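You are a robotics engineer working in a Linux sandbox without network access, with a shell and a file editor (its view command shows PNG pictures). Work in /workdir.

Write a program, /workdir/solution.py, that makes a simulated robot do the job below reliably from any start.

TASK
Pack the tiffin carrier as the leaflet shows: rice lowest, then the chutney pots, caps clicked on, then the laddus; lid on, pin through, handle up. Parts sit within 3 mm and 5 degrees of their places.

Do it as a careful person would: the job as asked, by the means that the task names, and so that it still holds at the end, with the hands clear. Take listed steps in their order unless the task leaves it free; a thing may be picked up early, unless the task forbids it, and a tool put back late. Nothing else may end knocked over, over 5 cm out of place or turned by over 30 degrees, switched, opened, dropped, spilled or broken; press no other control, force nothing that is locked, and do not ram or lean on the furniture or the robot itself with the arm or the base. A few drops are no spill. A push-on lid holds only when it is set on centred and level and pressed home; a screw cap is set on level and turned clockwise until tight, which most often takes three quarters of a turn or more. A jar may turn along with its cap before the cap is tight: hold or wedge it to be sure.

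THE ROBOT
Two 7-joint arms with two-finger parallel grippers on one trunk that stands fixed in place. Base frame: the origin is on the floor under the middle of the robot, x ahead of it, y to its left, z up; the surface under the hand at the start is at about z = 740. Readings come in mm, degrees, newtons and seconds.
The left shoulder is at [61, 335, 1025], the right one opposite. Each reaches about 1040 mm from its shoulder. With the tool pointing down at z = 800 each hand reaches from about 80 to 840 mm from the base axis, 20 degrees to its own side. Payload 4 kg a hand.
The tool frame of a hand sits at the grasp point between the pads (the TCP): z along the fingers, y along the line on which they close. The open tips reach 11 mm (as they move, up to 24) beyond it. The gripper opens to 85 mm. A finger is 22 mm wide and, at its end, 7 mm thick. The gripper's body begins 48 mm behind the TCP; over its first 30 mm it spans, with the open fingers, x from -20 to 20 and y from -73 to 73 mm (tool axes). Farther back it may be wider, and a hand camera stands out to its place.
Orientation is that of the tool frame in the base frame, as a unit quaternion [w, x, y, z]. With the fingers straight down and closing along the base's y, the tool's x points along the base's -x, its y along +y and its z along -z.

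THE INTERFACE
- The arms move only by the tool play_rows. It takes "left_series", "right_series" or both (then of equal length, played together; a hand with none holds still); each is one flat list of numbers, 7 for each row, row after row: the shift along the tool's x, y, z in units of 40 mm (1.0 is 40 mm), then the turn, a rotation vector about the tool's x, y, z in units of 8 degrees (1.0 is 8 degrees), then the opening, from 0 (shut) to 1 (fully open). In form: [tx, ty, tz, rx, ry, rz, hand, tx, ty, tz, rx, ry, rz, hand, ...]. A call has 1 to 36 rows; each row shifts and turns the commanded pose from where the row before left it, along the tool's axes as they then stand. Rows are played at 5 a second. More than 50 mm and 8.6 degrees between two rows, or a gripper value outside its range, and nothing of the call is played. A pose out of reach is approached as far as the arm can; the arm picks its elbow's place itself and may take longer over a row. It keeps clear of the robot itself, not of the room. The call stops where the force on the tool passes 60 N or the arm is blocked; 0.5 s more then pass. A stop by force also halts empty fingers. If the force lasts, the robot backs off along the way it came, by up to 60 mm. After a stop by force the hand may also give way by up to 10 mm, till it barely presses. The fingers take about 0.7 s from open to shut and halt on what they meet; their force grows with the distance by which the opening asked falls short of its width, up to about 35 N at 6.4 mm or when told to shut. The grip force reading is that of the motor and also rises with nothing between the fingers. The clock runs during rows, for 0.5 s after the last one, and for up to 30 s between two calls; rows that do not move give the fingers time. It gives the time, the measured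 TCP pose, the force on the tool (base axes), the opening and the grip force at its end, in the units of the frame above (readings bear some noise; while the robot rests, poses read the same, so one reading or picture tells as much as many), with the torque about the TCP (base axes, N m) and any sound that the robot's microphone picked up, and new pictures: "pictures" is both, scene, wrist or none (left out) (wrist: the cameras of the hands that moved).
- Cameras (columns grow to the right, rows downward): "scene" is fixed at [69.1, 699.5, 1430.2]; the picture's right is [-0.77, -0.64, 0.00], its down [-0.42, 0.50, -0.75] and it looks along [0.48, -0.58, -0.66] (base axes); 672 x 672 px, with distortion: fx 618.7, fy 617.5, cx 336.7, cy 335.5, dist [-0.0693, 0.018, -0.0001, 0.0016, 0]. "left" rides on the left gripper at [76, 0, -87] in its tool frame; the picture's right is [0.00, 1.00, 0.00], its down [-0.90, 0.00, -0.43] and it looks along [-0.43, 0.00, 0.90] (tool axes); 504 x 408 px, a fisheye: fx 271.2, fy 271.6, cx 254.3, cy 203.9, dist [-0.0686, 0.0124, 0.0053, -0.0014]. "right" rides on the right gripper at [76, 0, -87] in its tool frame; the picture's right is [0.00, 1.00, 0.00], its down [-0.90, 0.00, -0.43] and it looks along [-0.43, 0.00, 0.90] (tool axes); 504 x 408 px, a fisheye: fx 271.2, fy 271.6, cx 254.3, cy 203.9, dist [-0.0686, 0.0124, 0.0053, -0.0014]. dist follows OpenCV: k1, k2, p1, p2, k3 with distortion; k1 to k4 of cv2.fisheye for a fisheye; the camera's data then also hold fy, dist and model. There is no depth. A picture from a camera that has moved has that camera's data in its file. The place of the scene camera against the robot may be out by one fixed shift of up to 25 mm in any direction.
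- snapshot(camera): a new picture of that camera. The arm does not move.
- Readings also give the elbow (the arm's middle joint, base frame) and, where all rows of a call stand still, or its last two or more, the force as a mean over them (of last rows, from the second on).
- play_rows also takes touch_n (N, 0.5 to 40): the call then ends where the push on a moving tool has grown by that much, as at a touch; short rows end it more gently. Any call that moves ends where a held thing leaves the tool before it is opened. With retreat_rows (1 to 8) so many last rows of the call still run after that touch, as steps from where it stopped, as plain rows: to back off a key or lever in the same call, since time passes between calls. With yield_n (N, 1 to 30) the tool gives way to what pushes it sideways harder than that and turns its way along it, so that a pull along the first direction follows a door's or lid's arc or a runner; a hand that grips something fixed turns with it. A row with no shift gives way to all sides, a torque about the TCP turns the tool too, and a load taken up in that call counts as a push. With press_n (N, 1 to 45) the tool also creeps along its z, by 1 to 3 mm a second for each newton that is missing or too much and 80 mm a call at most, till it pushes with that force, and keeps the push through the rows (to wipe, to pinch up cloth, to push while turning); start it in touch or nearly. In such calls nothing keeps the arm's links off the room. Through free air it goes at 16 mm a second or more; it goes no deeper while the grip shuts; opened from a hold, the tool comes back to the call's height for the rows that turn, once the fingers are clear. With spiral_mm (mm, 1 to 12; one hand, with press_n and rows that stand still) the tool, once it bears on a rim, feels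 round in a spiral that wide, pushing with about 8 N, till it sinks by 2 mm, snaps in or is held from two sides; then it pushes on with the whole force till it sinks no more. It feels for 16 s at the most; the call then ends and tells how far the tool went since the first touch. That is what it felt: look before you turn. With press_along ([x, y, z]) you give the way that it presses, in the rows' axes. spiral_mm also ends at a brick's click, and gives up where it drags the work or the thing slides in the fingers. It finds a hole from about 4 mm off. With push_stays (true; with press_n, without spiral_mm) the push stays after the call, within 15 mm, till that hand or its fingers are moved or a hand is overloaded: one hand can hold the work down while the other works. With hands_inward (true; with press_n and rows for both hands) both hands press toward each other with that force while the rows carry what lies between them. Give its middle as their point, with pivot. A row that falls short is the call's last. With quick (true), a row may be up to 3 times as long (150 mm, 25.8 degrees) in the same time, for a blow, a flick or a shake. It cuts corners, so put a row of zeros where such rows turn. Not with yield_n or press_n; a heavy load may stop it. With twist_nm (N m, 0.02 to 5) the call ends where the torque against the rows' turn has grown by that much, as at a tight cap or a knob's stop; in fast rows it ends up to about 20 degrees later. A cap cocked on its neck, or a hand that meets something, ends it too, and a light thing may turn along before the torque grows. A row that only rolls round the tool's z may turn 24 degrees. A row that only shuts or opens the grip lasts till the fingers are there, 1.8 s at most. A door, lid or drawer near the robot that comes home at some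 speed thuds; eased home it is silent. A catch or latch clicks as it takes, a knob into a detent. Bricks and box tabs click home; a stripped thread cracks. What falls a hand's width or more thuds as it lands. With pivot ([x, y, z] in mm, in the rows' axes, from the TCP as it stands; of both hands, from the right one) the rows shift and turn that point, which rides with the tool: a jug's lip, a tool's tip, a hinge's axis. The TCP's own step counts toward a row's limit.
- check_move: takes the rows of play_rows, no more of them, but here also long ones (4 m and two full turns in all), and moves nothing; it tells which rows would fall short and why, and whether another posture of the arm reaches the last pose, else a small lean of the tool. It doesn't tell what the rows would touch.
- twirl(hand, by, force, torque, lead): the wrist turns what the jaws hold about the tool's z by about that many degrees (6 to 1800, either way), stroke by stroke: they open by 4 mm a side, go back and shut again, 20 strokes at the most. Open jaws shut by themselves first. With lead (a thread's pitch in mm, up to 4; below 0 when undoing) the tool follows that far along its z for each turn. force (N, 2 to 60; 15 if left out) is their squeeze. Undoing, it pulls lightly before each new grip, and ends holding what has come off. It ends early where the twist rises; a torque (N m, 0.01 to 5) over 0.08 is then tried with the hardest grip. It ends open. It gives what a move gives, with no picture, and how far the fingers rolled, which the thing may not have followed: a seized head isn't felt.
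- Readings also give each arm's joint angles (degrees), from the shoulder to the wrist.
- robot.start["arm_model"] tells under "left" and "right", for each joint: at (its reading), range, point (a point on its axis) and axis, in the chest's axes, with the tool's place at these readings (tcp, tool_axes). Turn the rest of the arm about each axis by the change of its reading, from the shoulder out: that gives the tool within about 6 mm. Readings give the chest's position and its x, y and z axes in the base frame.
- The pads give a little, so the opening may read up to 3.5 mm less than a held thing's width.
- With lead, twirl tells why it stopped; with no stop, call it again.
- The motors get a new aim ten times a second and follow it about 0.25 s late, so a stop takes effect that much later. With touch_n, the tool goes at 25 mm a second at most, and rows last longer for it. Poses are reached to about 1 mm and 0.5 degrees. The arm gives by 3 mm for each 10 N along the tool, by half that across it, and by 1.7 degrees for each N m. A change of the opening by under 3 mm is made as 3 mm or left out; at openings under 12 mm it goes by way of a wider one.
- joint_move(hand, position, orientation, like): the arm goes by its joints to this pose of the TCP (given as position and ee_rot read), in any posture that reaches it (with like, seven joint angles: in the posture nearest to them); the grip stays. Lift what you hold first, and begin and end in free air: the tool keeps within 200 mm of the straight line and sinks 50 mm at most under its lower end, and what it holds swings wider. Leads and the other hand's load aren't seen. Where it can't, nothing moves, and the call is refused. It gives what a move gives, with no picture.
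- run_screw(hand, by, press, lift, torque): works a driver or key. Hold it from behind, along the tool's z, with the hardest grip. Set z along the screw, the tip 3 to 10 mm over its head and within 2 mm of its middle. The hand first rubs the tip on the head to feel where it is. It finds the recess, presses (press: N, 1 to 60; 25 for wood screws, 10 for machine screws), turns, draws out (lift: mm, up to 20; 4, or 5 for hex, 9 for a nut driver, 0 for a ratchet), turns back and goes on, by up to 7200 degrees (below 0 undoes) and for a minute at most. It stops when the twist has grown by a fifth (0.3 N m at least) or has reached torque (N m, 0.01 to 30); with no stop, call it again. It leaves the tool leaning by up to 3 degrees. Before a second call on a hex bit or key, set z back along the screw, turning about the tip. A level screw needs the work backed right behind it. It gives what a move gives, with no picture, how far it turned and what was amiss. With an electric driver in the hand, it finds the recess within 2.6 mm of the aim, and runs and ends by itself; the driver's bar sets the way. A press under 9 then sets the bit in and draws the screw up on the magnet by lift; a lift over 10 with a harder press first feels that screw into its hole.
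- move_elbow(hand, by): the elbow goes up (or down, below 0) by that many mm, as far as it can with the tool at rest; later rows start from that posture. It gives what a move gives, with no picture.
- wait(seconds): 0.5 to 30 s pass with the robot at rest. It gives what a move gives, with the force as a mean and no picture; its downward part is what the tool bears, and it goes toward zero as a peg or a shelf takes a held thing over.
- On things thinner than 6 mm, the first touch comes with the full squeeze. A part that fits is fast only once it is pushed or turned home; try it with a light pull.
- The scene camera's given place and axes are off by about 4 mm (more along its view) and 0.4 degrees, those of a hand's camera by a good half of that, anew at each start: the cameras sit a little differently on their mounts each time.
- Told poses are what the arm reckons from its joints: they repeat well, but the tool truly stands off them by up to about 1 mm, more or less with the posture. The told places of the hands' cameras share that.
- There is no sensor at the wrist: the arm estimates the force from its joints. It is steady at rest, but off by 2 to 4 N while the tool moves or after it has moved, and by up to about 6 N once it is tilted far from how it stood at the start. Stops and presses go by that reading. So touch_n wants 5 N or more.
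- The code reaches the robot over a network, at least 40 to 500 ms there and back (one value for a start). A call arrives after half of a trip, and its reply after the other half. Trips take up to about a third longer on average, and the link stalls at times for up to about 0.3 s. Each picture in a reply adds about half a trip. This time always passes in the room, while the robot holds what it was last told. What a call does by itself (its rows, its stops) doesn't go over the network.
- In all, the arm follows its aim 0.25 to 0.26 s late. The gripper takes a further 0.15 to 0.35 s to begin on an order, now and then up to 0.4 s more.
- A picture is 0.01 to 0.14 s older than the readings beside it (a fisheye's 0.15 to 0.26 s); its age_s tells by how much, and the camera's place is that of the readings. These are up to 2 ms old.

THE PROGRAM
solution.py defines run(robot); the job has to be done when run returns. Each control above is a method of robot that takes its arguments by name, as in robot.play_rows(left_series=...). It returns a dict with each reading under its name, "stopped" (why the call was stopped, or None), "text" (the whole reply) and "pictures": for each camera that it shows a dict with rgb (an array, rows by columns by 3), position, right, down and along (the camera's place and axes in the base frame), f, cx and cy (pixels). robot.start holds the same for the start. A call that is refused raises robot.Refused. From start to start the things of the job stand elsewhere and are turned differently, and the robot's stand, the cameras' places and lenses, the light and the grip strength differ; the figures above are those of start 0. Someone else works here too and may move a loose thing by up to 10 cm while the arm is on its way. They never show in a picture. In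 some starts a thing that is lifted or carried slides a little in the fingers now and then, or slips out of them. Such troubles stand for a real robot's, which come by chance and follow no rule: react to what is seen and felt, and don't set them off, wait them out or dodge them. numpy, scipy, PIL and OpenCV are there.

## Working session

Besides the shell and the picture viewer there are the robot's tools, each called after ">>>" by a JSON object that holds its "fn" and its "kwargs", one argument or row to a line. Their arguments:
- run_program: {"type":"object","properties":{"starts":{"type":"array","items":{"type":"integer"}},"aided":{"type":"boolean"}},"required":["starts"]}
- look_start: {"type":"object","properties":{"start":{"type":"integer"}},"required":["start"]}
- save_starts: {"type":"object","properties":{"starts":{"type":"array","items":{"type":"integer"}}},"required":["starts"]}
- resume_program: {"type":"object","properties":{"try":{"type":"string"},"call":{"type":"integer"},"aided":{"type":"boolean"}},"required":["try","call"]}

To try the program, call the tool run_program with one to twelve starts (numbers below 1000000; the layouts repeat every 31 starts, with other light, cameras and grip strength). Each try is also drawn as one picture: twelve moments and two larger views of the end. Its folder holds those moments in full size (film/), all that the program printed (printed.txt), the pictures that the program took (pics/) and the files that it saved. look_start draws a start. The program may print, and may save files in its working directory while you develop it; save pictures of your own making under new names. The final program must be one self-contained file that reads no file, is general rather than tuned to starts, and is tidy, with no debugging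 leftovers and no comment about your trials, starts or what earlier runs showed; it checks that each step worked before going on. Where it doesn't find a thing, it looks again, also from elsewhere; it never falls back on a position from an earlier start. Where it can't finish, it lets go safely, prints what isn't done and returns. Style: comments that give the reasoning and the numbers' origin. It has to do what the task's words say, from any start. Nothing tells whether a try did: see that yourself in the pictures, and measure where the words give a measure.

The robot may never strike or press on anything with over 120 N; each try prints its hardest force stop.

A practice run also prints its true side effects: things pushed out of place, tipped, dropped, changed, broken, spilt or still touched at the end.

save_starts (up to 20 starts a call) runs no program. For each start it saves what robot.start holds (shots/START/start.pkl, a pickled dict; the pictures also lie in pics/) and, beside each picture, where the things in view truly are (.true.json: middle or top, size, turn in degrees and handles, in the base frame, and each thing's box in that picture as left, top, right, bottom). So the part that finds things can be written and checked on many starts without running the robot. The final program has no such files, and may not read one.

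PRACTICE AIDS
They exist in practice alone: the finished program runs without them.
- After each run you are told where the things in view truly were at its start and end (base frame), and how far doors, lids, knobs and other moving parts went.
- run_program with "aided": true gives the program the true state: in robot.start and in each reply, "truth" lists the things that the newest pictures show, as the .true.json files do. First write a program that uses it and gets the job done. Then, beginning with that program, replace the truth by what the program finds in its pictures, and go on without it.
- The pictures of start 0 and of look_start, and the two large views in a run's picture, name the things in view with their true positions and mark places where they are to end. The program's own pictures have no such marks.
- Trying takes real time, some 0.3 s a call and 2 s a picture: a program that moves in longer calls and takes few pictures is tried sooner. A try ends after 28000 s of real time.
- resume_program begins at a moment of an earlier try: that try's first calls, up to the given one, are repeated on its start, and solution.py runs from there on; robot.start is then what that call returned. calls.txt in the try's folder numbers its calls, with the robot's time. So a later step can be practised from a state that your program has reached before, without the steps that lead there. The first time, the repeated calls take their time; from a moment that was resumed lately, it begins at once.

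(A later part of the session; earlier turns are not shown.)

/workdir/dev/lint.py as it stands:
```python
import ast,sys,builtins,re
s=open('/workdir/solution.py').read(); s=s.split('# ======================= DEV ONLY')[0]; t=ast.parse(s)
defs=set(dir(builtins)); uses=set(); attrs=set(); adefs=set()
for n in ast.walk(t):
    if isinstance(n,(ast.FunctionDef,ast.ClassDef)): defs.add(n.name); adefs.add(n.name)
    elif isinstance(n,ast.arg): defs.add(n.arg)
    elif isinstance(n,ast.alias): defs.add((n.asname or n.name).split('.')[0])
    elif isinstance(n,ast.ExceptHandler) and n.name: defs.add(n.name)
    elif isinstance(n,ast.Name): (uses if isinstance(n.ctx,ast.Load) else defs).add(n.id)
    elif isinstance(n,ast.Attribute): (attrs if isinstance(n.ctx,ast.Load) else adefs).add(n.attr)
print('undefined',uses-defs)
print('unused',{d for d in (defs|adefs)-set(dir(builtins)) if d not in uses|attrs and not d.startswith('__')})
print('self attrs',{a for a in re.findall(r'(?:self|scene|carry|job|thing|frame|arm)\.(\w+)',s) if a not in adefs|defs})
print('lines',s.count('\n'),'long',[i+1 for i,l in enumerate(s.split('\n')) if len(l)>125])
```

>>> {"fn": "run_program", "kwargs": {
  "starts": [16,19],
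  "aided": true
}}

```text
start 16: the program ran to its end; ended at 1369 s after 501 calls; force stops 0; side effects: none; picture: runs/039_start16/film.png
truly, at the start (base frame, mm): tiffin frame middle [519.0, 59.0, 843.0], turned -70.0 degrees; rice tier middle [454.0, 268.0, 767.0], turned -137.0 degrees; tiffin tier middle [645.0, 270.0, 767.0], turned -84.0 degrees; tiffin tier middle [667.0, 453.0, 767.0], turned -100.0 degrees; chutney pot middle [702.0, -223.0, 755.0], turned -49.0 degrees; chutney pot middle [657.0, 76.0, 755.0], turned -163.0 degrees; chutney pot middle [478.0, -111.0, 755.0], turned 34.0 degrees; laddu middle [500.0, -201.0, 759.0], turned -53.0 degrees; laddu middle [564.0, -374.0, 759.0], turned 15.0 degrees; laddu middle [590.0, -97.0, 759.0], turned -96.0 degrees; laddu middle [658.0, -308.0, 759.0], turned 83.0 degrees; tiffin lid middle [428.0, 546.0, 755.0], turned -168.0 degrees; locking pin middle [780.0, 13.0, 746.0], turned 55.0 degrees; blue pot cap middle [600.0, -224.0, 745.0], turned 110.0 degrees; blue pot cap middle [469.0, -286.0, 745.0], turned 34.0 degrees; blue pot cap middle [461.0, -404.0, 745.0], turned -3.0 degrees
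truly, at the end (base frame, mm): tiffin frame middle [495.0, 65.0, 843.0], turned -76.0 degrees; tiffin tier middle [645.0, 270.0, 767.0], turned -84.0 degrees; tiffin tier middle [496.0, 65.0, 821.0], turned 4.0 degrees; chutney pot middle [531.0, 74.0, 814.0], turned -108.0 degrees; chutney pot middle [470.0, 90.0, 814.0], turned -138.0 degrees; chutney pot middle [485.0, 31.0, 814.0], turned 156.0 degrees; laddu middle [500.0, -201.0, 759.0], turned -53.0 degrees; laddu middle [564.0, -374.0, 759.0], turned 15.0 degrees; laddu middle [590.0, -97.0, 759.0], turned -96.0 degrees; laddu middle [658.0, -308.0, 759.0], turned 83.0 degrees; tiffin lid middle [428.0, 546.0, 755.0], turned -168.0 degrees; locking pin middle [780.0, 13.0, 746.0], turned 55.0 degrees; blue pot cap middle [485.0, 31.0, 827.0], turned -105.0 degrees; blue pot cap middle [470.0, 90.0, 827.0], turned -97.0 degrees; blue pot cap middle [531.0, 74.0, 827.0], turned -156.0 degrees; tiffin handle middle [576.0, 85.0, 925.0], turned to -100.0 degrees (shut -100.0, open 0.0)
truly, parts that move: tiffin handle turns from -100 (shut) to 0 (open) degrees: -100 at the start, -100 to -100 on the way, -100 at the end
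not found: lid
the frame is no longer where it was
the left arm was stopped in row 12 (left hand): the held thing left the tool
ric1.0 tie0.0 gre0.4 red1.5 whi1.5 cap0.6 cap1.3 cap1.1 real 1358s

start 19: the program ran to its end; ended at 1117 s after 446 calls; force stops 0; side effects: none; picture: runs/039_start19/film.png
truly, at the start (base frame, mm): tiffin frame middle [536.0, 0.0, 843.0], turned 0.0 degrees; rice tier middle [475.0, 174.0, 767.0], turned -80.0 degrees; tiffin tier middle [682.0, 184.0, 767.0], turned -85.0 degrees; tiffin tier middle [649.0, 376.0, 767.0], turned -100.0 degrees; chutney pot middle [436.0, -124.0, 755.0], turned 177.0 degrees; chutney pot middle [612.0, -402.0, 755.0], turned 158.0 degrees; chutney pot middle [438.0, -389.0, 755.0], turned 132.0 degrees; laddu middle [489.0, -477.0, 759.0], turned 91.0 degrees; laddu middle [720.0, -69.0, 759.0], turned -122.0 degrees; laddu middle [600.0, -140.0, 759.0], turned 160.0 degrees; laddu middle [852.0, -141.0, 759.0], turned -75.0 degrees; tiffin lid middle [463.0, 365.0, 755.0], turned -86.0 degrees; locking pin middle [540.0, -266.0, 746.0], turned 20.0 degrees; blue pot cap middle [678.0, 6.0, 745.0], turned -172.0 degrees; blue pot cap middle [467.0, -247.0, 745.0], turned -76.0 degrees; blue pot cap middle [528.0, -362.0, 745.0], turned -110.0 degrees
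truly, at the end (base frame, mm): tiffin frame middle [526.0, -11.0, 843.0], turned -70.0 degrees; rice tier middle [527.0, -11.0, 771.0], turned -115.0 degrees; tiffin tier middle [527.0, -11.0, 821.0], turned -97.0 degrees; tiffin tier middle [649.0, 376.0, 767.0], turned -100.0 degrees; chutney pot middle [560.0, 1.0, 814.0], turned 18.0 degrees; chutney pot middle [520.0, -47.0, 814.0], turned -65.0 degrees; laddu middle [489.0, -477.0, 759.0], turned 91.0 degrees; laddu middle [720.0, -69.0, 759.0], turned -122.0 degrees; laddu middle [600.0, -140.0, 759.0], turned 160.0 degrees; laddu middle [852.0, -141.0, 759.0], turned -75.0 degrees; tiffin lid middle [463.0, 365.0, 755.0], turned -86.0 degrees; locking pin middle [540.0, -266.0, 746.0], turned 20.0 degrees; blue pot cap middle [520.0, -47.0, 827.0], turned -154.0 degrees; blue pot cap middle [560.0, 1.0, 827.0], turned 28.0 degrees; blue pot cap middle [499.0, 13.0, 827.0], turned 138.0 degrees; tiffin handle middle [605.0, 18.0, 925.0], turned to -100.0 degrees (shut -100.0, open 0.0)
truly, parts that move: tiffin handle turns from -100 (shut) to 0 (open) degrees: -100 at the start, -100 to -100 on the way, -100 at the end
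the tier is no longer where it was
ric0.0 tie0.0 gre0.9 red1.1 whi2.1 cap0.6 cap1.1 cap0.3 real 1191s
```

```bash
cd /workdir/dev; grep -h "TIPS" ../runs/039_start*/dev.txt | tr '\n' ';'; echo; grep -h -B2 "TROUBLE.*no longer" ../runs/039_start*/dev.txt | cut -c1-110; mkdir -p bak39; cp s?.py bak39; cat s1.py
```

```text
#363 TIPS True [ 0.7  1.2 -1.4];#417 TIPS True [ 0.3  0.3 -1.3];#490 TIPS True [ 0.2 -0.2 -1.3];#279 TIPS True [ 1.2 -0.1 -1.6];#325 TIPS True [-0.4  0.5 -1.4];#381 TIPS True [-0.6 -1.7 -1.1];
#83 take frame  left [519.9  59.5] lean0  t=256 real=211
#86   fit frame h275 s0.05 d[0. 0. 0.] e[-32.1 -40.5   0.5]/5.9d FAIL
#86 TROUBLE ['prepare', 'take', '_t', 'reach'] h275 the frame is no longer where it was
--
#103   fit tier h279 s0.58 d[ 1.3 -1.   0. ] e[ 1.2 -0.8  0.5] 
#107   fit tier h114 s0.01 d[0. 0. 0.] e[ 53.2 -15.8  -0.5] FAIL
#107 TROUBLE ['step', 'take', '_t', 'reach'] h114 the tier is no longer where it was
"""Packs the tiffin carrier in the leaflet's order.

Lengths are in mm, angles in degrees. "Frame axes" have their origin on the
table under the middle of the carrier's frame, x through the two uprights and
y towards the side on which the handle lies folded.
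"""
from collections import Counter, namedtuple
from contextlib import suppress
from copy import copy
from functools import cached_property, lru_cache, partial
from itertools import chain, combinations, islice, product

import cv2
import numpy as np
from scipy.ndimage import gaussian_filter1d
from scipy.optimize import least_squares
from scipy.spatial.distance import cdist
from scipy.spatial.transform import Rotation

TABLE = 740.0
X, Y, Z = np.eye(3)


class Trouble(Exception):
    """A step could not be done."""


class Slip(Trouble):
    """A held thing has left the fingers."""


class OutOfReach(Trouble):
    """The arm has gone as far as it can, which is short of its goal."""


# ---------------------------------------------------------------- geometry

def unit(v):
    v = np.asarray(v, float)
    return v / (np.linalg.norm(v, axis=-1, keepdims=True) + 1e-12)


def turn(axis, degrees):
    return cv2.Rodrigues(np.radians(degrees) * np.asarray(axis, float))[0]


def turn_vector(matrix):
    return np.degrees(Rotation.from_matrix(matrix).as_rotvec())


def angle_between(a, b):
    return float(np.degrees(np.arccos(np.clip(np.dot(a, b), -1, 1))))


def heading(v):
    return float(np.degrees(np.arctan2(v[1], v[0])))


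def polar(radius, degrees, z=0.0):
    a = np.radians(degrees)
    return np.stack(np.broadcast_arrays(radius * np.cos(a), radius * np.sin(a), z), -1).astype(float)


def wrap(degrees):
    return (degrees + 180.0) % 360.0 - 180.0


def flat(v):
    return np.asarray(v, float) * (1, 1, 0)


def apart(a, b):
    """Distance as seen from above."""
    return float(np.hypot(a[0] - b[0], a[1] - b[1]))


def at_height(p, z):
    return np.array([p[0], p[1], z], float)


class Pose:
    """A place p and axes R (columns)."""

    def __init__(self, p, R=np.eye(3)):
        self.p, self.R = np.array(p, float), np.array(R, float)

    @property
    def yaw(self):
        return heading(self.R[:, 0])

    def out(self, local):
        return np.asarray(local, float) @ self.R.T + self.p

    def into(self, points):
        return (np.asarray(points, float) - self.p) @ self.R

    def __matmul__(self, other):
        return Pose(self.out(other.p), self.R @ other.R)

    def inverse(self):
        return Pose(-self.p @ self.R, self.R.T)

    def moved(self, shift):
        return Pose(self.p + shift, self.R)

    def lifted_to(self, z):
        return Pose(at_height(self.p, z), self.R)


def difference(a, b):
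    """How far two poses differ, in mm or degrees, whichever is more."""
    return max(np.linalg.norm(a.p - b.p), np.linalg.norm(turn_vector(a.R.T @ b.R)))


def standing(p, yaw=0.0):
    return Pose(p, turn(Z, yaw))


DOWN = np.diag([-1.0, 1.0, -1.0])  # the tool pointing down, its camera on the -x side


def pointing_down(yaw, lean=0.0):
    """Tool axes with the camera on the side opposite to `yaw`.

    A positive lean tips the fingers about their closing line towards `yaw`,
    so the pads stay upright and the wrist goes over to the camera's side.
    """
    return turn(Z, yaw) @ turn(Y, -lean) @ DOWN


def yaw_and_tilt(R):
    """Splits tool axes into turn(Z, yaw) @ turn(tilt) @ DOWN, with a level tilt vector."""
    tilt = unit((R[1, 2], -R[0, 2], 0)) * angle_between(R[:, 2], -Z)
    yaw = heading(-(turn(tilt, -1) @ R)[:, 0])
    return yaw, turn(Z, -yaw) @ tilt


# ------------------------------------------------------------ hand's shape

def tip_reach(width):
    """How far the finger tips stand beyond the TCP: 11 mm open, 24 mm shut.

    Each finger swings on a 57 mm link, which is upright at an opening of 10 mm.
    """
    return -32.6 + np.sqrt(57.15 ** 2 - (width / 2 - 5.1) ** 2)


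def tips_at(point, R, width):
    """The tool's pose that has the middle of the finger tips at the point."""
    return Pose(point - R[:, 2] * tip_reach(width), R)


@lru_cache(None)
def hand_blocks(width):
    """The hand as blocks in tool axes, each its middle and three half edges.

    The sizes were measured in pictures of one hand taken by the other.
    """
    w, tip = width / 2, tip_reach(width)
    boxes = [((0, w + 3.5, tip - 18.75), (11, 3.5, 18.75)),  # pad
             ((0, w + 9.5, tip - 21), (8, 2.5, 17)),         # its backing
             ((0, 0, -62), (19, 32, 14)),                    # palm
             ((0, 0, -86), (19, 42, 14)),
             ((-44, 0, -103), (12, 17, 19)),                 # block opposite the camera
             ((83, 0, -99), (18, 16, 17)),                   # camera
             ((56, 0, -153), (20, 46, 13))]                  # housing above it
    blocks = [np.vstack([middle, np.diag(half)]) for middle, half in boxes]
    joint, knuckle = np.array([0, w + 7.6, tip - 43.7]), np.array([0, w + 26, tip - 51])
    crank = np.array([0, np.interp(width, (0, 17, 47, 85), (52.5, 56, 61, 64.5)),
                      np.interp(width, (0, 17, 47, 85), (-61, -65, -74, -86))])
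    for a, b, half in (((0, 12.7, -80), joint, 19.5), (joint, knuckle, 13.5), (knuckle, crank, 13.5)):
        along = unit(b - a)  # the finger's links are 13 mm thick
        blocks.append(np.array([(a + b) / 2, half * X, (b - a) / 2 + 4 * along, 6.5 * np.cross(X, along)]))
    return blocks + [b * (1, -1, 1) for b in blocks if b[0, 1] > 0]


@lru_cache(None)
def hand_balls(width):
    """The hand as rows of x, y, z and a radius: its blocks' surfaces, and the wrist."""
    balls = [(0, 0, -z, 39) for z in range(135, 290, 25)]
    for block in hand_blocks(width):
        steps = [np.linspace(-1, 1, 2 + int(np.linalg.norm(half) / 6)) for half in block[1:]]
        balls += [(*(block[0] + np.dot(s, block[1:])), 0) for s in product(*steps) if np.abs(s).max() == 1]
    return np.array(balls)


def placed(pose, balls):
    return np.column_stack([pose.out(balls[:, :3]), balls[:, 3]])


def clearance(balls, obstacles):
    """The least gap, up to 20, between balls and obstacles.

    An obstacle is made of upright posts: rows of x, y, the top's height and a radius.
    """
    least, low = 20.0, balls[:, 2] - balls[:, 3]
    for posts in obstacles:
        middle = posts[:, :2].mean(0)
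        extent = (np.linalg.norm(posts[:, :2] - middle, axis=1) + posts[:, 3]).max() + least
        near = balls[(low < posts[:, 2].max() + least)
                     & (np.linalg.norm(balls[:, :2] - middle, axis=1) - balls[:, 3] < extent)]
        if len(near):
            side, over = cdist(near[:, :2], posts[:, :2]) - posts[:, 3], near[:, 2:3] - posts[:, 2]
            gaps = np.where((side > 0) & (over > 0), np.sqrt(side * side + over * over), np.maximum(side, over))
            least = min(least, (gaps - near[:, 3:]).min())
    return float(least)
```

```bash
cd /workdir/dev; cat mk2.sh; python3 lint.py; wc -l s*.py; ls /workdir
```

```text
#!/bin/bash
cd /workdir/dev; cat "$@" > /workdir/solution.py
undefined set()
unused {'_'}
self attrs set()
lines 2316 long [846, 1680, 2038]
   208 s1.py
   163 s1_old.py
   221 s2.py
   139 s2_old.py
   269 s3.py
   143 s3_old.py
   475 s4.py
   382 s5.py
   759 s6.py
   413 s6_024.py
   506 s6_025.py
    13 show.py
    46 sim.py
  2112 sol33.py
  1843 sol_025.py
    12 st1.py
    19 st2.py
  7723 total
dev
pics
runs
shots
solution.py
start0
v
```

```bash
cd /workdir/dev; cat lint.py; cat s1.py s2.py s3.py s4.py s5.py s6.py | awk 'length>120 {print NR": "length": "$0}'
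```

```text
import ast,sys,builtins,re
s=open('/workdir/solution.py').read(); s=s.split('# ======================= DEV ONLY')[0]; t=ast.parse(s)
defs=set(dir(builtins)); uses=set(); attrs=set(); adefs=set()
for n in ast.walk(t):
    if isinstance(n,(ast.FunctionDef,ast.ClassDef)): defs.add(n.name); adefs.add(n.name)
    elif isinstance(n,ast.arg): defs.add(n.arg)
    elif isinstance(n,ast.alias): defs.add((n.asname or n.name).split('.')[0])
    elif isinstance(n,ast.ExceptHandler) and n.name: defs.add(n.name)
    elif isinstance(n,ast.Name): (uses if isinstance(n.ctx,ast.Load) else defs).add(n.id)
    elif isinstance(n,ast.Attribute): (attrs if isinstance(n.ctx,ast.Load) else adefs).add(n.attr)
print('undefined',uses-defs)
print('unused',{d for d in (defs|adefs)-set(dir(builtins)) if d not in uses|attrs and not d.startswith('__')})
print('self attrs',{a for a in re.findall(r'(?:self|scene|carry|job|thing|frame|arm)\.(\w+)',s) if a not in adefs|defs})
print('lines',s.count('\n'),'long',[i+1 for i,l in enumerate(s.split('\n')) if len(l)>125])
829: 122:     SHAPES = {"pot": (22.5, 15, (0, 90, 180)), "cap": (26.5, 5.5, (0, 90, 180)), "laddu": (19.3, 22.3, (0, 71, 104, 135))}
846: 127:                 rod(np.outer(np.linspace(-0.8, 0.8, int(0.7 * self.half)) * self.half, Z), radius)[:None if sin > 0.5 else 0]])
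923: 124:     ways = [(yaw, tilt) for tilt, step in ((0, 360), (22, 45), (45, 30), (68, 24), (90, 15)) for yaw in range(0, 360, step)]
938: 121:     ways = product(range(0, 360, 10), best.rests) if is_ball else [(heading(top), angle_between(top, Z)) for top in tops]
980: 123:         if thing.shape == "lid" and view.sample(view.shares["orange"], thing.pose.out(polar(40, range(360)))).mean() > 0.2:
1135: 125:         return placed(rest, np.array([(x, y, 25 if abs(x) > 50 else 8, 7) for x in range(-64, 65, 8) for y in (-14, 0, 14)]))
1241: 124:         return [make_hold(np.add(np.multiply(point, (x, 1, 1)), 0.2 * lean * Y), turn(X, lean) @ pointing_down(yaw), *sizes)
1552: 121:                 leave = self.best_stand(self.stands(take.arm, self.frame, take.hold, standing(goal.p, goal.yaw + short)))
1680: 128:         found = [evidence(thing.outline, border, view.tool @ self.taken, [view], moves) for border in (None, thing.kind.border)]
1770: 121:         """Looks at the frame from above. Past any load but the pin, too little shows for more than a fine correction."""
1854: 125:         tips = tips_at(held.out(self.in_hand.out(self.thing.kind.height * Z)) + PAD * np.sign(across[2]) * across, held.R, 0)
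1922: 124: SURVEY = ((22, 380, 0, -20), (22, 600, 0, -20), (-18, 600, 0, -20), (-18, 380, 0, -20), (0, 500, 100, 0), (0, 500, -100, 0))
2038: 129:         views += [arm.travel(arm.viewpoint(p, views[0].tool.R)) or arm.look() for p in frame.pose.out(polar(55, (90, 210, 330)))]
2056: 122:         """Looks for a small thing that the survey has missed, in the frame and at odd spots. The clearest find counts."""
2098: 124:         if last and last.number is not None and last.thing.shape not in Fallen.SHAPES and last.thing.name in self.missing():
2121: 121:                     and arm.ease(way[0]) > 1 and all(clearance(arm.balls(p, FULL_OPENING), obstacles) > 15 for p in way):
2169: 121:         if not self.packed and (not scene.suits(scene.frame.pose, 1.5) or scene.shuts_in(scene.frame.pose, scene.loose)):
```

```bash
cd /workdir/dev; cat s6.py | sed -n 1,400p
```

```text
# ---------------------------------------------------------------- carrying

# Where else the pin's tip may truly be, as mm (down, aside); a hole leaves it 2 mm of play. Its weight turns it down.
PIN_SEARCH = ((0, 0), (3, 0), (0, 2.5), (0, -2.5), (-3, 0), (6, 0), (3, 2.5), (3, -2.5), (9, 0))
SLIDES = np.arange(-20, 20.1, 0.5)  # things slide straight up or down in the fingers


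class Carry:
    """One thing's way in one hand, from its stand to its place."""

    def __init__(self, scene, stand, low=False):
        self.scene, self.source, self.low = scene, stand, low
        self.arm, self.thing, self.hold = stand[:3]
        self.in_hand = None                # the thing's pose in tool axes, while it is held
        self.taken = self.first = None     # that pose as the fingers closed, and a picture of it
        self.slid = 0.0                    # how far it has slid since
        self.heard = self.arm.rig.clicks   # a cap may click as early as it is set down
        self.number = None                 # of the step that packs it
        self.aim = self.seen = None        # in frame axes: where it is to stand, and where it was last seen
        self.grasp = None                  # in frame axes: the tool's pose that holds it there, counted from its foot
        self.left_at = None                # the tool's pose as it let go there, until that has gone into `grasp`

    @property
    def top(self):
        """The TCP's height for crossing the table."""
        if self.low and self.in_hand:
            return self.source.pose.out(self.hold.tool.p)[2] + LOW
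        return self.scene.top(self.thing)

    def way_up(self, tool, slant=False):
        return self.arm.ascent(tool, slant, self.top)

    def rise(self, slant=False):
        self.arm.play(self.way_up(self.arm.pose, slant)[1:], still=2)

    def lower(self, way):
        """Goes down a way up, feeling for anything that has come into it."""
        for stop in way[::-1]:
            if self.arm.feel(stop, 5):
                self.scene.touches.append(self.arm.pose)
                raise Trouble(f"something is in the way of the {self.thing.name}")

    def sight(self, by):
        view, thing = self.arm.look(), self.thing
        if thing.in_view(view) and not thing.refit([view], by):
            raise Trouble(f"the {thing.name} is no longer where it was")
        return view

    def reach(self, action):
        """Brings the fingers down round the thing, acts and rises again.

        Someone may move it at any time, so it is looked at from the top, halfway and between the fingers.
        """
        arm, thing, slant = self.arm, self.thing, self.source.slant
        thing.pose = self.source.pose

        def way():
            return self.way_up(thing.pose @ self.hold.tool, slant)

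        arm.travel(way()[-1], opening=self.hold.opening)
        self.scene.check_around(thing, self.sight(10))
        try:
            self.lower(way()[4:-1:3])
            self.sight(4)
            if isinstance(thing, Fallen):  # among other things, the fingers close where they come to a stop
                self.lower(way()[2:3])
                arm.feel(way()[0], 3)
            else:
                self.lower([way()[0], way()[2]] if slant else way()[:1])
            if not thing.still_there(arm.look()):
                raise Trouble(f"the {thing.name} is no longer where it was")
            action(self)
        finally:
            if self.in_hand is None:
                arm.pivot = np.zeros(3)
                if arm.opening != self.hold.opening:
                    arm.grip(self.hold.opening)
            self.rise(slant)

    def squeeze(self, lightly=False):
        arm, hold = self.arm, self.hold
        if self.thing.shape == "laddu":
            # 2.5 mm short of its width gives about 6 N. With less than that, the fingers chatter.
            arm.grip(37.6)
            if arm.width < 39.9:
                asked = arm.width - 2.5
                arm.grip(44)  # the opening only follows changes of over 3 mm
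                arm.grip(asked)
        else:
            # 2 mm short of a thing's width gives some 10 N, 4 mm 20 N and 7 mm the full 35 N.
            arm.grip(hold.width - (2 if lightly else 4 if self.thing.shape == "pot" else 7.5))
        if not self.grips() or arm.width > hold.width + 4:
            raise Trouble(f"the fingers missed the {self.thing.name}")

    def grips(self):
        """Whether something keeps the fingers from the opening asked.

        Free ones read up to 0.5 mm over it and, unless they are nearly shut, no force.
        """
        arm = self.arm
        return arm.width > arm.opening + 1.3 or arm.opening > 20 and arm.read("finger_force") > 1.5

    def close(self):
        seen, planned = self.arm.pose.inverse() @ self.thing.pose, self.hold.tool.inverse()
        self.squeeze()
        self.first = self.arm.look()
        # The jaws centre a thing along their closing line, and a tier's wall across it too; the rest is as it was seen.
        self.in_hand = self.taken = planned.moved((seen.p - planned.p) * (self.thing.shape != "tier", 0, 1))
        self.arm.pivot = self.in_hand.out(PIN_TIP / 2 * X * (self.thing.shape == "pin"))

    def release(self):
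        self.arm.grip(self.hold.release)
        self.in_hand, self.arm.pivot = None, np.zeros(3)

    def let_go(self):
        """Releases the thing at its place in the frame."""
        self.left_at = self.arm.pose
        self.release()

    def slide_marks(self, view):
        """How well a view shows the load at each of the SLIDES."""
        thing, moves = self.thing, np.array(shifts(1, *np.outer(SLIDES, Z)))
        found = [evidence(thing.outline, border, view.tool @ self.taken, [view], moves) for border in (None, thing.kind.border)]
        return gaussian_filter1d(sum(total / max(count, 1) for total, count in found), 2)

    def track(self, view):
        """Follows a slide once the load shows clearly at another height, and hardly at the present one.

        Only the change since the first picture counts, which leaves the camera's errors out.
        """
        first, now = self.slide_marks(self.first) * (np.abs(SLIDES) <= 4), self.slide_marks(view)
        slides = SLIDES - SLIDES[first.argmax()]
        if 0.6 * first.max() < now.max() and now[np.abs(slides - self.slid) <= 1].max() < 0.6 * now.max():
            self.slid = slides[now.argmax()]
            self.in_hand = self.taken.moved(self.slid * Z @ view.tool.R)

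    def look(self):
        """A picture past the load, whose pose in the fingers is checked first."""
        view, thing = self.arm.look(), self.thing
        if not self.grips():
            raise Slip(f"the {thing.name} has left the hand")
        if thing.is_round:
            self.track(view)
        thing.pose = view.tool @ self.in_hand
        return view.without(thing.hull()) if thing.is_round else view

    def head_end(self, view, glare=np.inf):
        """The last row of the picture that shows the held pin's red head, or anything brighter than the glare."""
        column, row = np.int32(view.project(view.tool.out(self.taken.p)))
        tones = view.tones[:row + 35, column - 12:column + 13]
        head = (tones @ (1, 0.5, 0) > 0.62) | (tones[..., 2] > glare)  # 0.62 lies between red and wood
        return np.flatnonzero(head.mean(1) > 0.25).max(initial=0)

    def check_hold(self, view):
        """The fittings leave no room for a load that has slid far; it has to be taken anew."""
        if self.thing.shape == "pin":  # 9 rows are 4 mm of slide or 16 degrees of droop; a highlight bleaches the red
            slid = self.head_end(view, 0.5) < self.head_end(self.first) - 8
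        else:
            slid = abs(self.slid) > 7
        if slid:
            raise Trouble(f"the {self.thing.name} has slid in the fingers")

    def set_down(self, goal, early):
        """Lowers the load until it bears. Returns whether that is no more than `early` mm above the goal."""
        arm = self.arm
        if self.thing.shape == "laddu":  # its light hold would slide before a touch is felt
            arm.feel(goal.moved(0.5 * Z), 3)
        elif not arm.feel(goal.moved(-20 * Z), 2):
            raise Trouble(f"the {self.thing.name} finds nothing to stand on")
        return arm.pose.p[2] - goal.p[2] < early

    def shift_to(self, goal):
        """Moves a load that stands in the frame by a few mm, just off its floor."""
        goal = goal.lifted_to(self.arm.pose.p[2])
        self.arm.move(self.arm.pose.moved(2 * Z), goal.moved(2 * Z), step=2, still=2)
        self.set_down(goal, 3)

    def turn_upright(self):
        """Between the strokes the fingers stay on either side of the thing, so that it can't roll off."""
        arm, thing = self.arm, self.thing
        arm.pivot = (tip_reach(self.hold.width) - PAD) * Z
        rolls = thing.shape == "cap" and thing.tilt == 180
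        for start, end in strokes(self.source):
            arm.move(arm.pose.moved(3 * Z), start.moved(3 * Z), start, step=6, still=2)
            self.squeeze(lightly=rolls)
            arm.move(start.moved(18 * Z), end.moved(18 * Z), end.moved(8 * Z), step=6, still=2)
            self.set_down(end, 0)
            if rolls:
                # On its rim a cap would topple back. It is rolled 40 degrees further, turning between the pads.
                return arm.move(arm.pose.moved(polar(-18, thing.yaw, -4)), step=3, still=2)
            arm.grip(self.hold.opening)

    def leave(self, stand):
        """Puts the load down on the table."""
        arm = self.arm

        def way():
            return self.way_up(stand.pose @ self.in_hand.inverse(), stand.slant)

        arm.travel(way()[-1], top=self.top)
        self.look()
        try:
            self.lower(way()[3:-1:3])
            self.look()
            if not self.set_down(way()[0], 22):
                raise Trouble(f"something is in the way of the {self.thing.name}")
            self.release()
            self.thing.pose = stand.pose
        finally:
            self.rise(stand.slant)

    def sight_frame(self, R):
        """Looks at the frame from above. Past any load but the pin, too little shows for more than a fine correction."""
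        arm, frame = self.arm, self.scene.frame
        arm.travel(arm.viewpoint(frame.pose.p, frame.pose.R @ R, self.top), top=self.top)
        view = self.look()
        if self.thing.is_round:
            found = frame.fit([view], shifts(4, X, Y)) or frame.strength > 0.6 * frame.sure
        else:
            found = frame.refit([view], 14)
        if not found:
            raise Trouble("the frame is no longer where it was")
        self.check_hold(view)
        return view

    def pack(self, fitting, pot=None):
        """Lowers the load to its place in the frame, a cap onto its pot."""
        arm, frame = self.arm, self.scene.frame
        place = Pose(at_height(pot.seen if pot else self.aim, self.aim[2]), fitting.place.R)

        def goal():
            return frame.pose @ place.moved(miss) @ self.in_hand.inverse()

        # A load that lands on a rim, 5 mm (a cap 7 mm) too high, is tried again a little to each side.
        for miss in (0 * X, *polar(1.5, heading(place.p) + np.array([180, 60, 300]))):
            view = self.sight_frame(place.R @ self.in_hand.R.T)
            seen = pot and frame.holds(pot.thing, place.p - CAP_SEAT * Z, view)
            if seen is not None:
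                place = Pose(at_height(seen, place.p[2]), place.R)
            arm.move(goal().moved(fitting.entry), step=30, still=2)
            try:
                self.lower([goal().moved(25 * Z)])
                self.check_hold(self.look())
                self.lower([goal().moved(10 * Z)])
                if self.set_down(goal(), 5 if pot else 3.2):
                    if pot:
                        self.click(frame.pose @ Pose(self.aim, place.R) @ self.in_hand.inverse())
                    return self.let_go()
            finally:
                self.rise()
        raise Trouble(f"the {self.thing.name} does not come to rest at its height")

    def inspect(self, frame, view):
        """Finds the packed thing in a view from above. Returns whether it is there."""
        seen = frame.holds(self.thing, self.aim if self.seen is None else at_height(self.seen, self.aim[2]), view)
        if seen is not None:
            self.seen = seen
            if self.left_at:
                self.grasp, self.left_at = (frame.pose.inverse() @ self.left_at).moved(-seen), None
        return seen is not None

    def nudge(self, frame):
        """Takes the packed thing again as it was left, and moves it to its aim."""
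        arm = self.arm
        start = (frame.pose @ self.grasp.moved(self.seen)).lifted_to(TABLE + self.aim[2] + self.hold.tool.p[2])
        arm.travel(arm.drawn_in(start.lifted_to(CRUISE)), opening=self.hold.release)
        arm.move(start.moved(max(TABLE + FRAME_TOP + 40 - start.p[2], 20) * Z))
        try:
            self.lower([start])
            self.squeeze()
            off = arm.pose.R @ (start.into(arm.pose.p) * (1, 0, 1))  # along the closing line, the jaws take that out
            self.shift_to(start.moved(flat(off + frame.pose.R @ (self.aim - self.seen))))
        finally:
            self.let_go()
            self.rise()

    @property
    def clicked(self):
        return self.arm.rig.clicks > self.heard

    def press(self):
        """Pushes straight down, harder and harder, until the cap clicks or the fingers slide down over it."""
        arm, level = self.arm, self.arm.pose.p[2]
        # The arm gives twice as much along the tool as across it: this way of creeping pushes straight down.
        along, resting = unit((-Z @ arm.pose.R) * (0.5, 0.5, 1)), arm.read("force")[2]
        for force in (12, 20, 26, 32, 38, 45):
            if not self.clicked and arm.pose.p[2] > level - 5:
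                arm.play([], still=8, press_n=force, press_along=[float(v) for v in along])
        for _ in range(4):  # the arm's springing, 0.3 mm for each newton, is taken back the way it came
            push = arm.read("force")[2] - resting
            if push > 3:
                arm.move(arm.pose.moved(-(0.3 * push + 0.8) * arm.pose.R @ along), step=4, still=2)

    def press_with_tips(self, held):
        """Lets the cap go, presses its middle with the lowest edge of the shut fingers, and takes it again."""
        arm, across = self.arm, held.R[:, 0]
        tips = tips_at(held.out(self.in_hand.out(self.thing.kind.height * Z)) + PAD * np.sign(across[2]) * across, held.R, 0)
        arm.grip(self.hold.release)
        arm.move(held.moved(25 * Z), step=10)
        arm.grip(0)
        arm.move(tips.moved(8 * Z), step=5, still=2)
        if arm.feel(tips.moved(-12 * Z), 2):
            self.press()
        arm.move(tips.moved(8 * Z), held.moved(25 * Z), step=5)
        arm.grip(self.hold.release)
        self.lower([held])
        self.squeeze()

    def click(self, goal):
        """Presses the cap until it clicks. That drags the pot aside by some 3 mm, so it is then put at the goal."""
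        level = self.arm.pose.p[2]
        with suppress(Trouble):  # once it has clicked, the cap must be let go whatever happens
            self.press()
            if not self.clicked:  # a weak grip bears only 20 N, which is less than some caps take
                self.press_with_tips(self.arm.pose.lifted_to(level))
            if self.clicked:
                self.shift_to(goal)
        if not self.clicked:
            raise Trouble("the cap does not click")

    def thread(self, fitting):
        """Pushes the pin through both uprights."""
        arm, frame, place = self.arm, self.scene.frame, fitting.place

        def goal(tip, z=HOLE_Z):
            return frame.pose @ Pose((tip + PIN_TIP, 0, z), place.R) @ self.in_hand.inverse()

        def strain():
            view = self.look()
            self.check_hold(view)
            return np.array([arm.read("force") @ frame.pose.R[:, 0], frame.tipping(view)])

        def goes_to(tip, free):
            """A pin that misses a hole tips the carrier by 2 degrees, with 3 to 5 N. One sign alone may be noise."""
            now = arm.pose.out(self.in_hand.out(PIN_TIP * X))
            arm.move(arm.pose.moved(frame.pose.out((tip, 0, HOLE_Z)) - now), step=3, still=3)
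            return (strain() - free) @ (1, 1.5) < 4.5

        def passes(hole):
            arm.move(goal(hole + 7), step=6, still=3)
            free = strain()
            return goes_to(hole - 12, free) and goes_to(hole - 22, free)

        for down, aside in PIN_SEARCH:
            self.in_hand = self.taken
            self.sight_frame(place.R @ self.in_hand.R.T)
            # A pin that has drooped in the fingers is turned back by bearing its end on the upright's top.
            arm.travel(*self.way_up(goal(UPRIGHT_X - 30, FRAME_TOP + 1))[::-1], top=self.top)
            arm.move(*(goal(UPRIGHT_X + tip, FRAME_TOP + 10) for tip in (-30, 14)), goal(UPRIGHT_X + 14), step=10)
            self.in_hand = self.taken @ Pose(0 * X, turn((0, down, aside), np.degrees(1 / PIN_TIP)))
            try:
                if passes(UPRIGHT_X) and passes(-UPRIGHT_X):
                    arm.move(goal(place.p[0] - PIN_TIP), step=4, still=2)
                    self.let_go()
                    return arm.move(arm.pose.moved(-50 * arm.pose.R[:, 2]), step=15)
            finally:
                if self.in_hand is not None:
                    arm.move(goal(UPRIGHT_X + 14), step=8)
        raise Trouble("the pin does not find its holes")


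# --------------------------------------------------------------------- job

# Bearing, distance, roll and lean of the views over the table; the rolled ones help to calibrate.
SURVEY = ((22, 380, 0, -20), (22, 600, 0, -20), (-18, 600, 0, -20), (-18, 380, 0, -20), (0, 500, 100, 0), (0, 500, -100, 0))


class Job:
    def __init__(self, robot):
        self.rig = Rig(robot)
        self.arms = list(self.rig.arms)
        self.scene = self.carry = self.active = None
        self.packed = {}           # the carry of each step that is done, by the step's number
        self.offset = np.zeros(3)  # how far the top tier stands off the frame's middle
        self.surveys, self.setbacks, self.finished = 0, 0, False

    @property
    def todo(self):
        return [number for number in range(len(STEPS)) if number not in self.packed]

    def missing(self):
        return Counter(STEPS[number].name for number in self.todo) - Counter(thing.name for thing in self.scene.loose)

    def missing_small(self):
        return [name for name in self.missing() if name.split()[-1] in Fallen.SHAPES]

    def book(self, carry, done=True):
        """Counts a step as done, or as no longer done."""
        if done:
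            self.packed[carry.number] = carry
        else:
            del self.packed[carry.number]
        self.scene.frame.stack(sum(c.thing.is_big for c in self.packed.values()), self.scene.frame.raised)

    def uppermost(self):
        """The carries of the packed things that a hand can get at."""
        layer = {}
        for number, carry in sorted(self.packed.items()):
```

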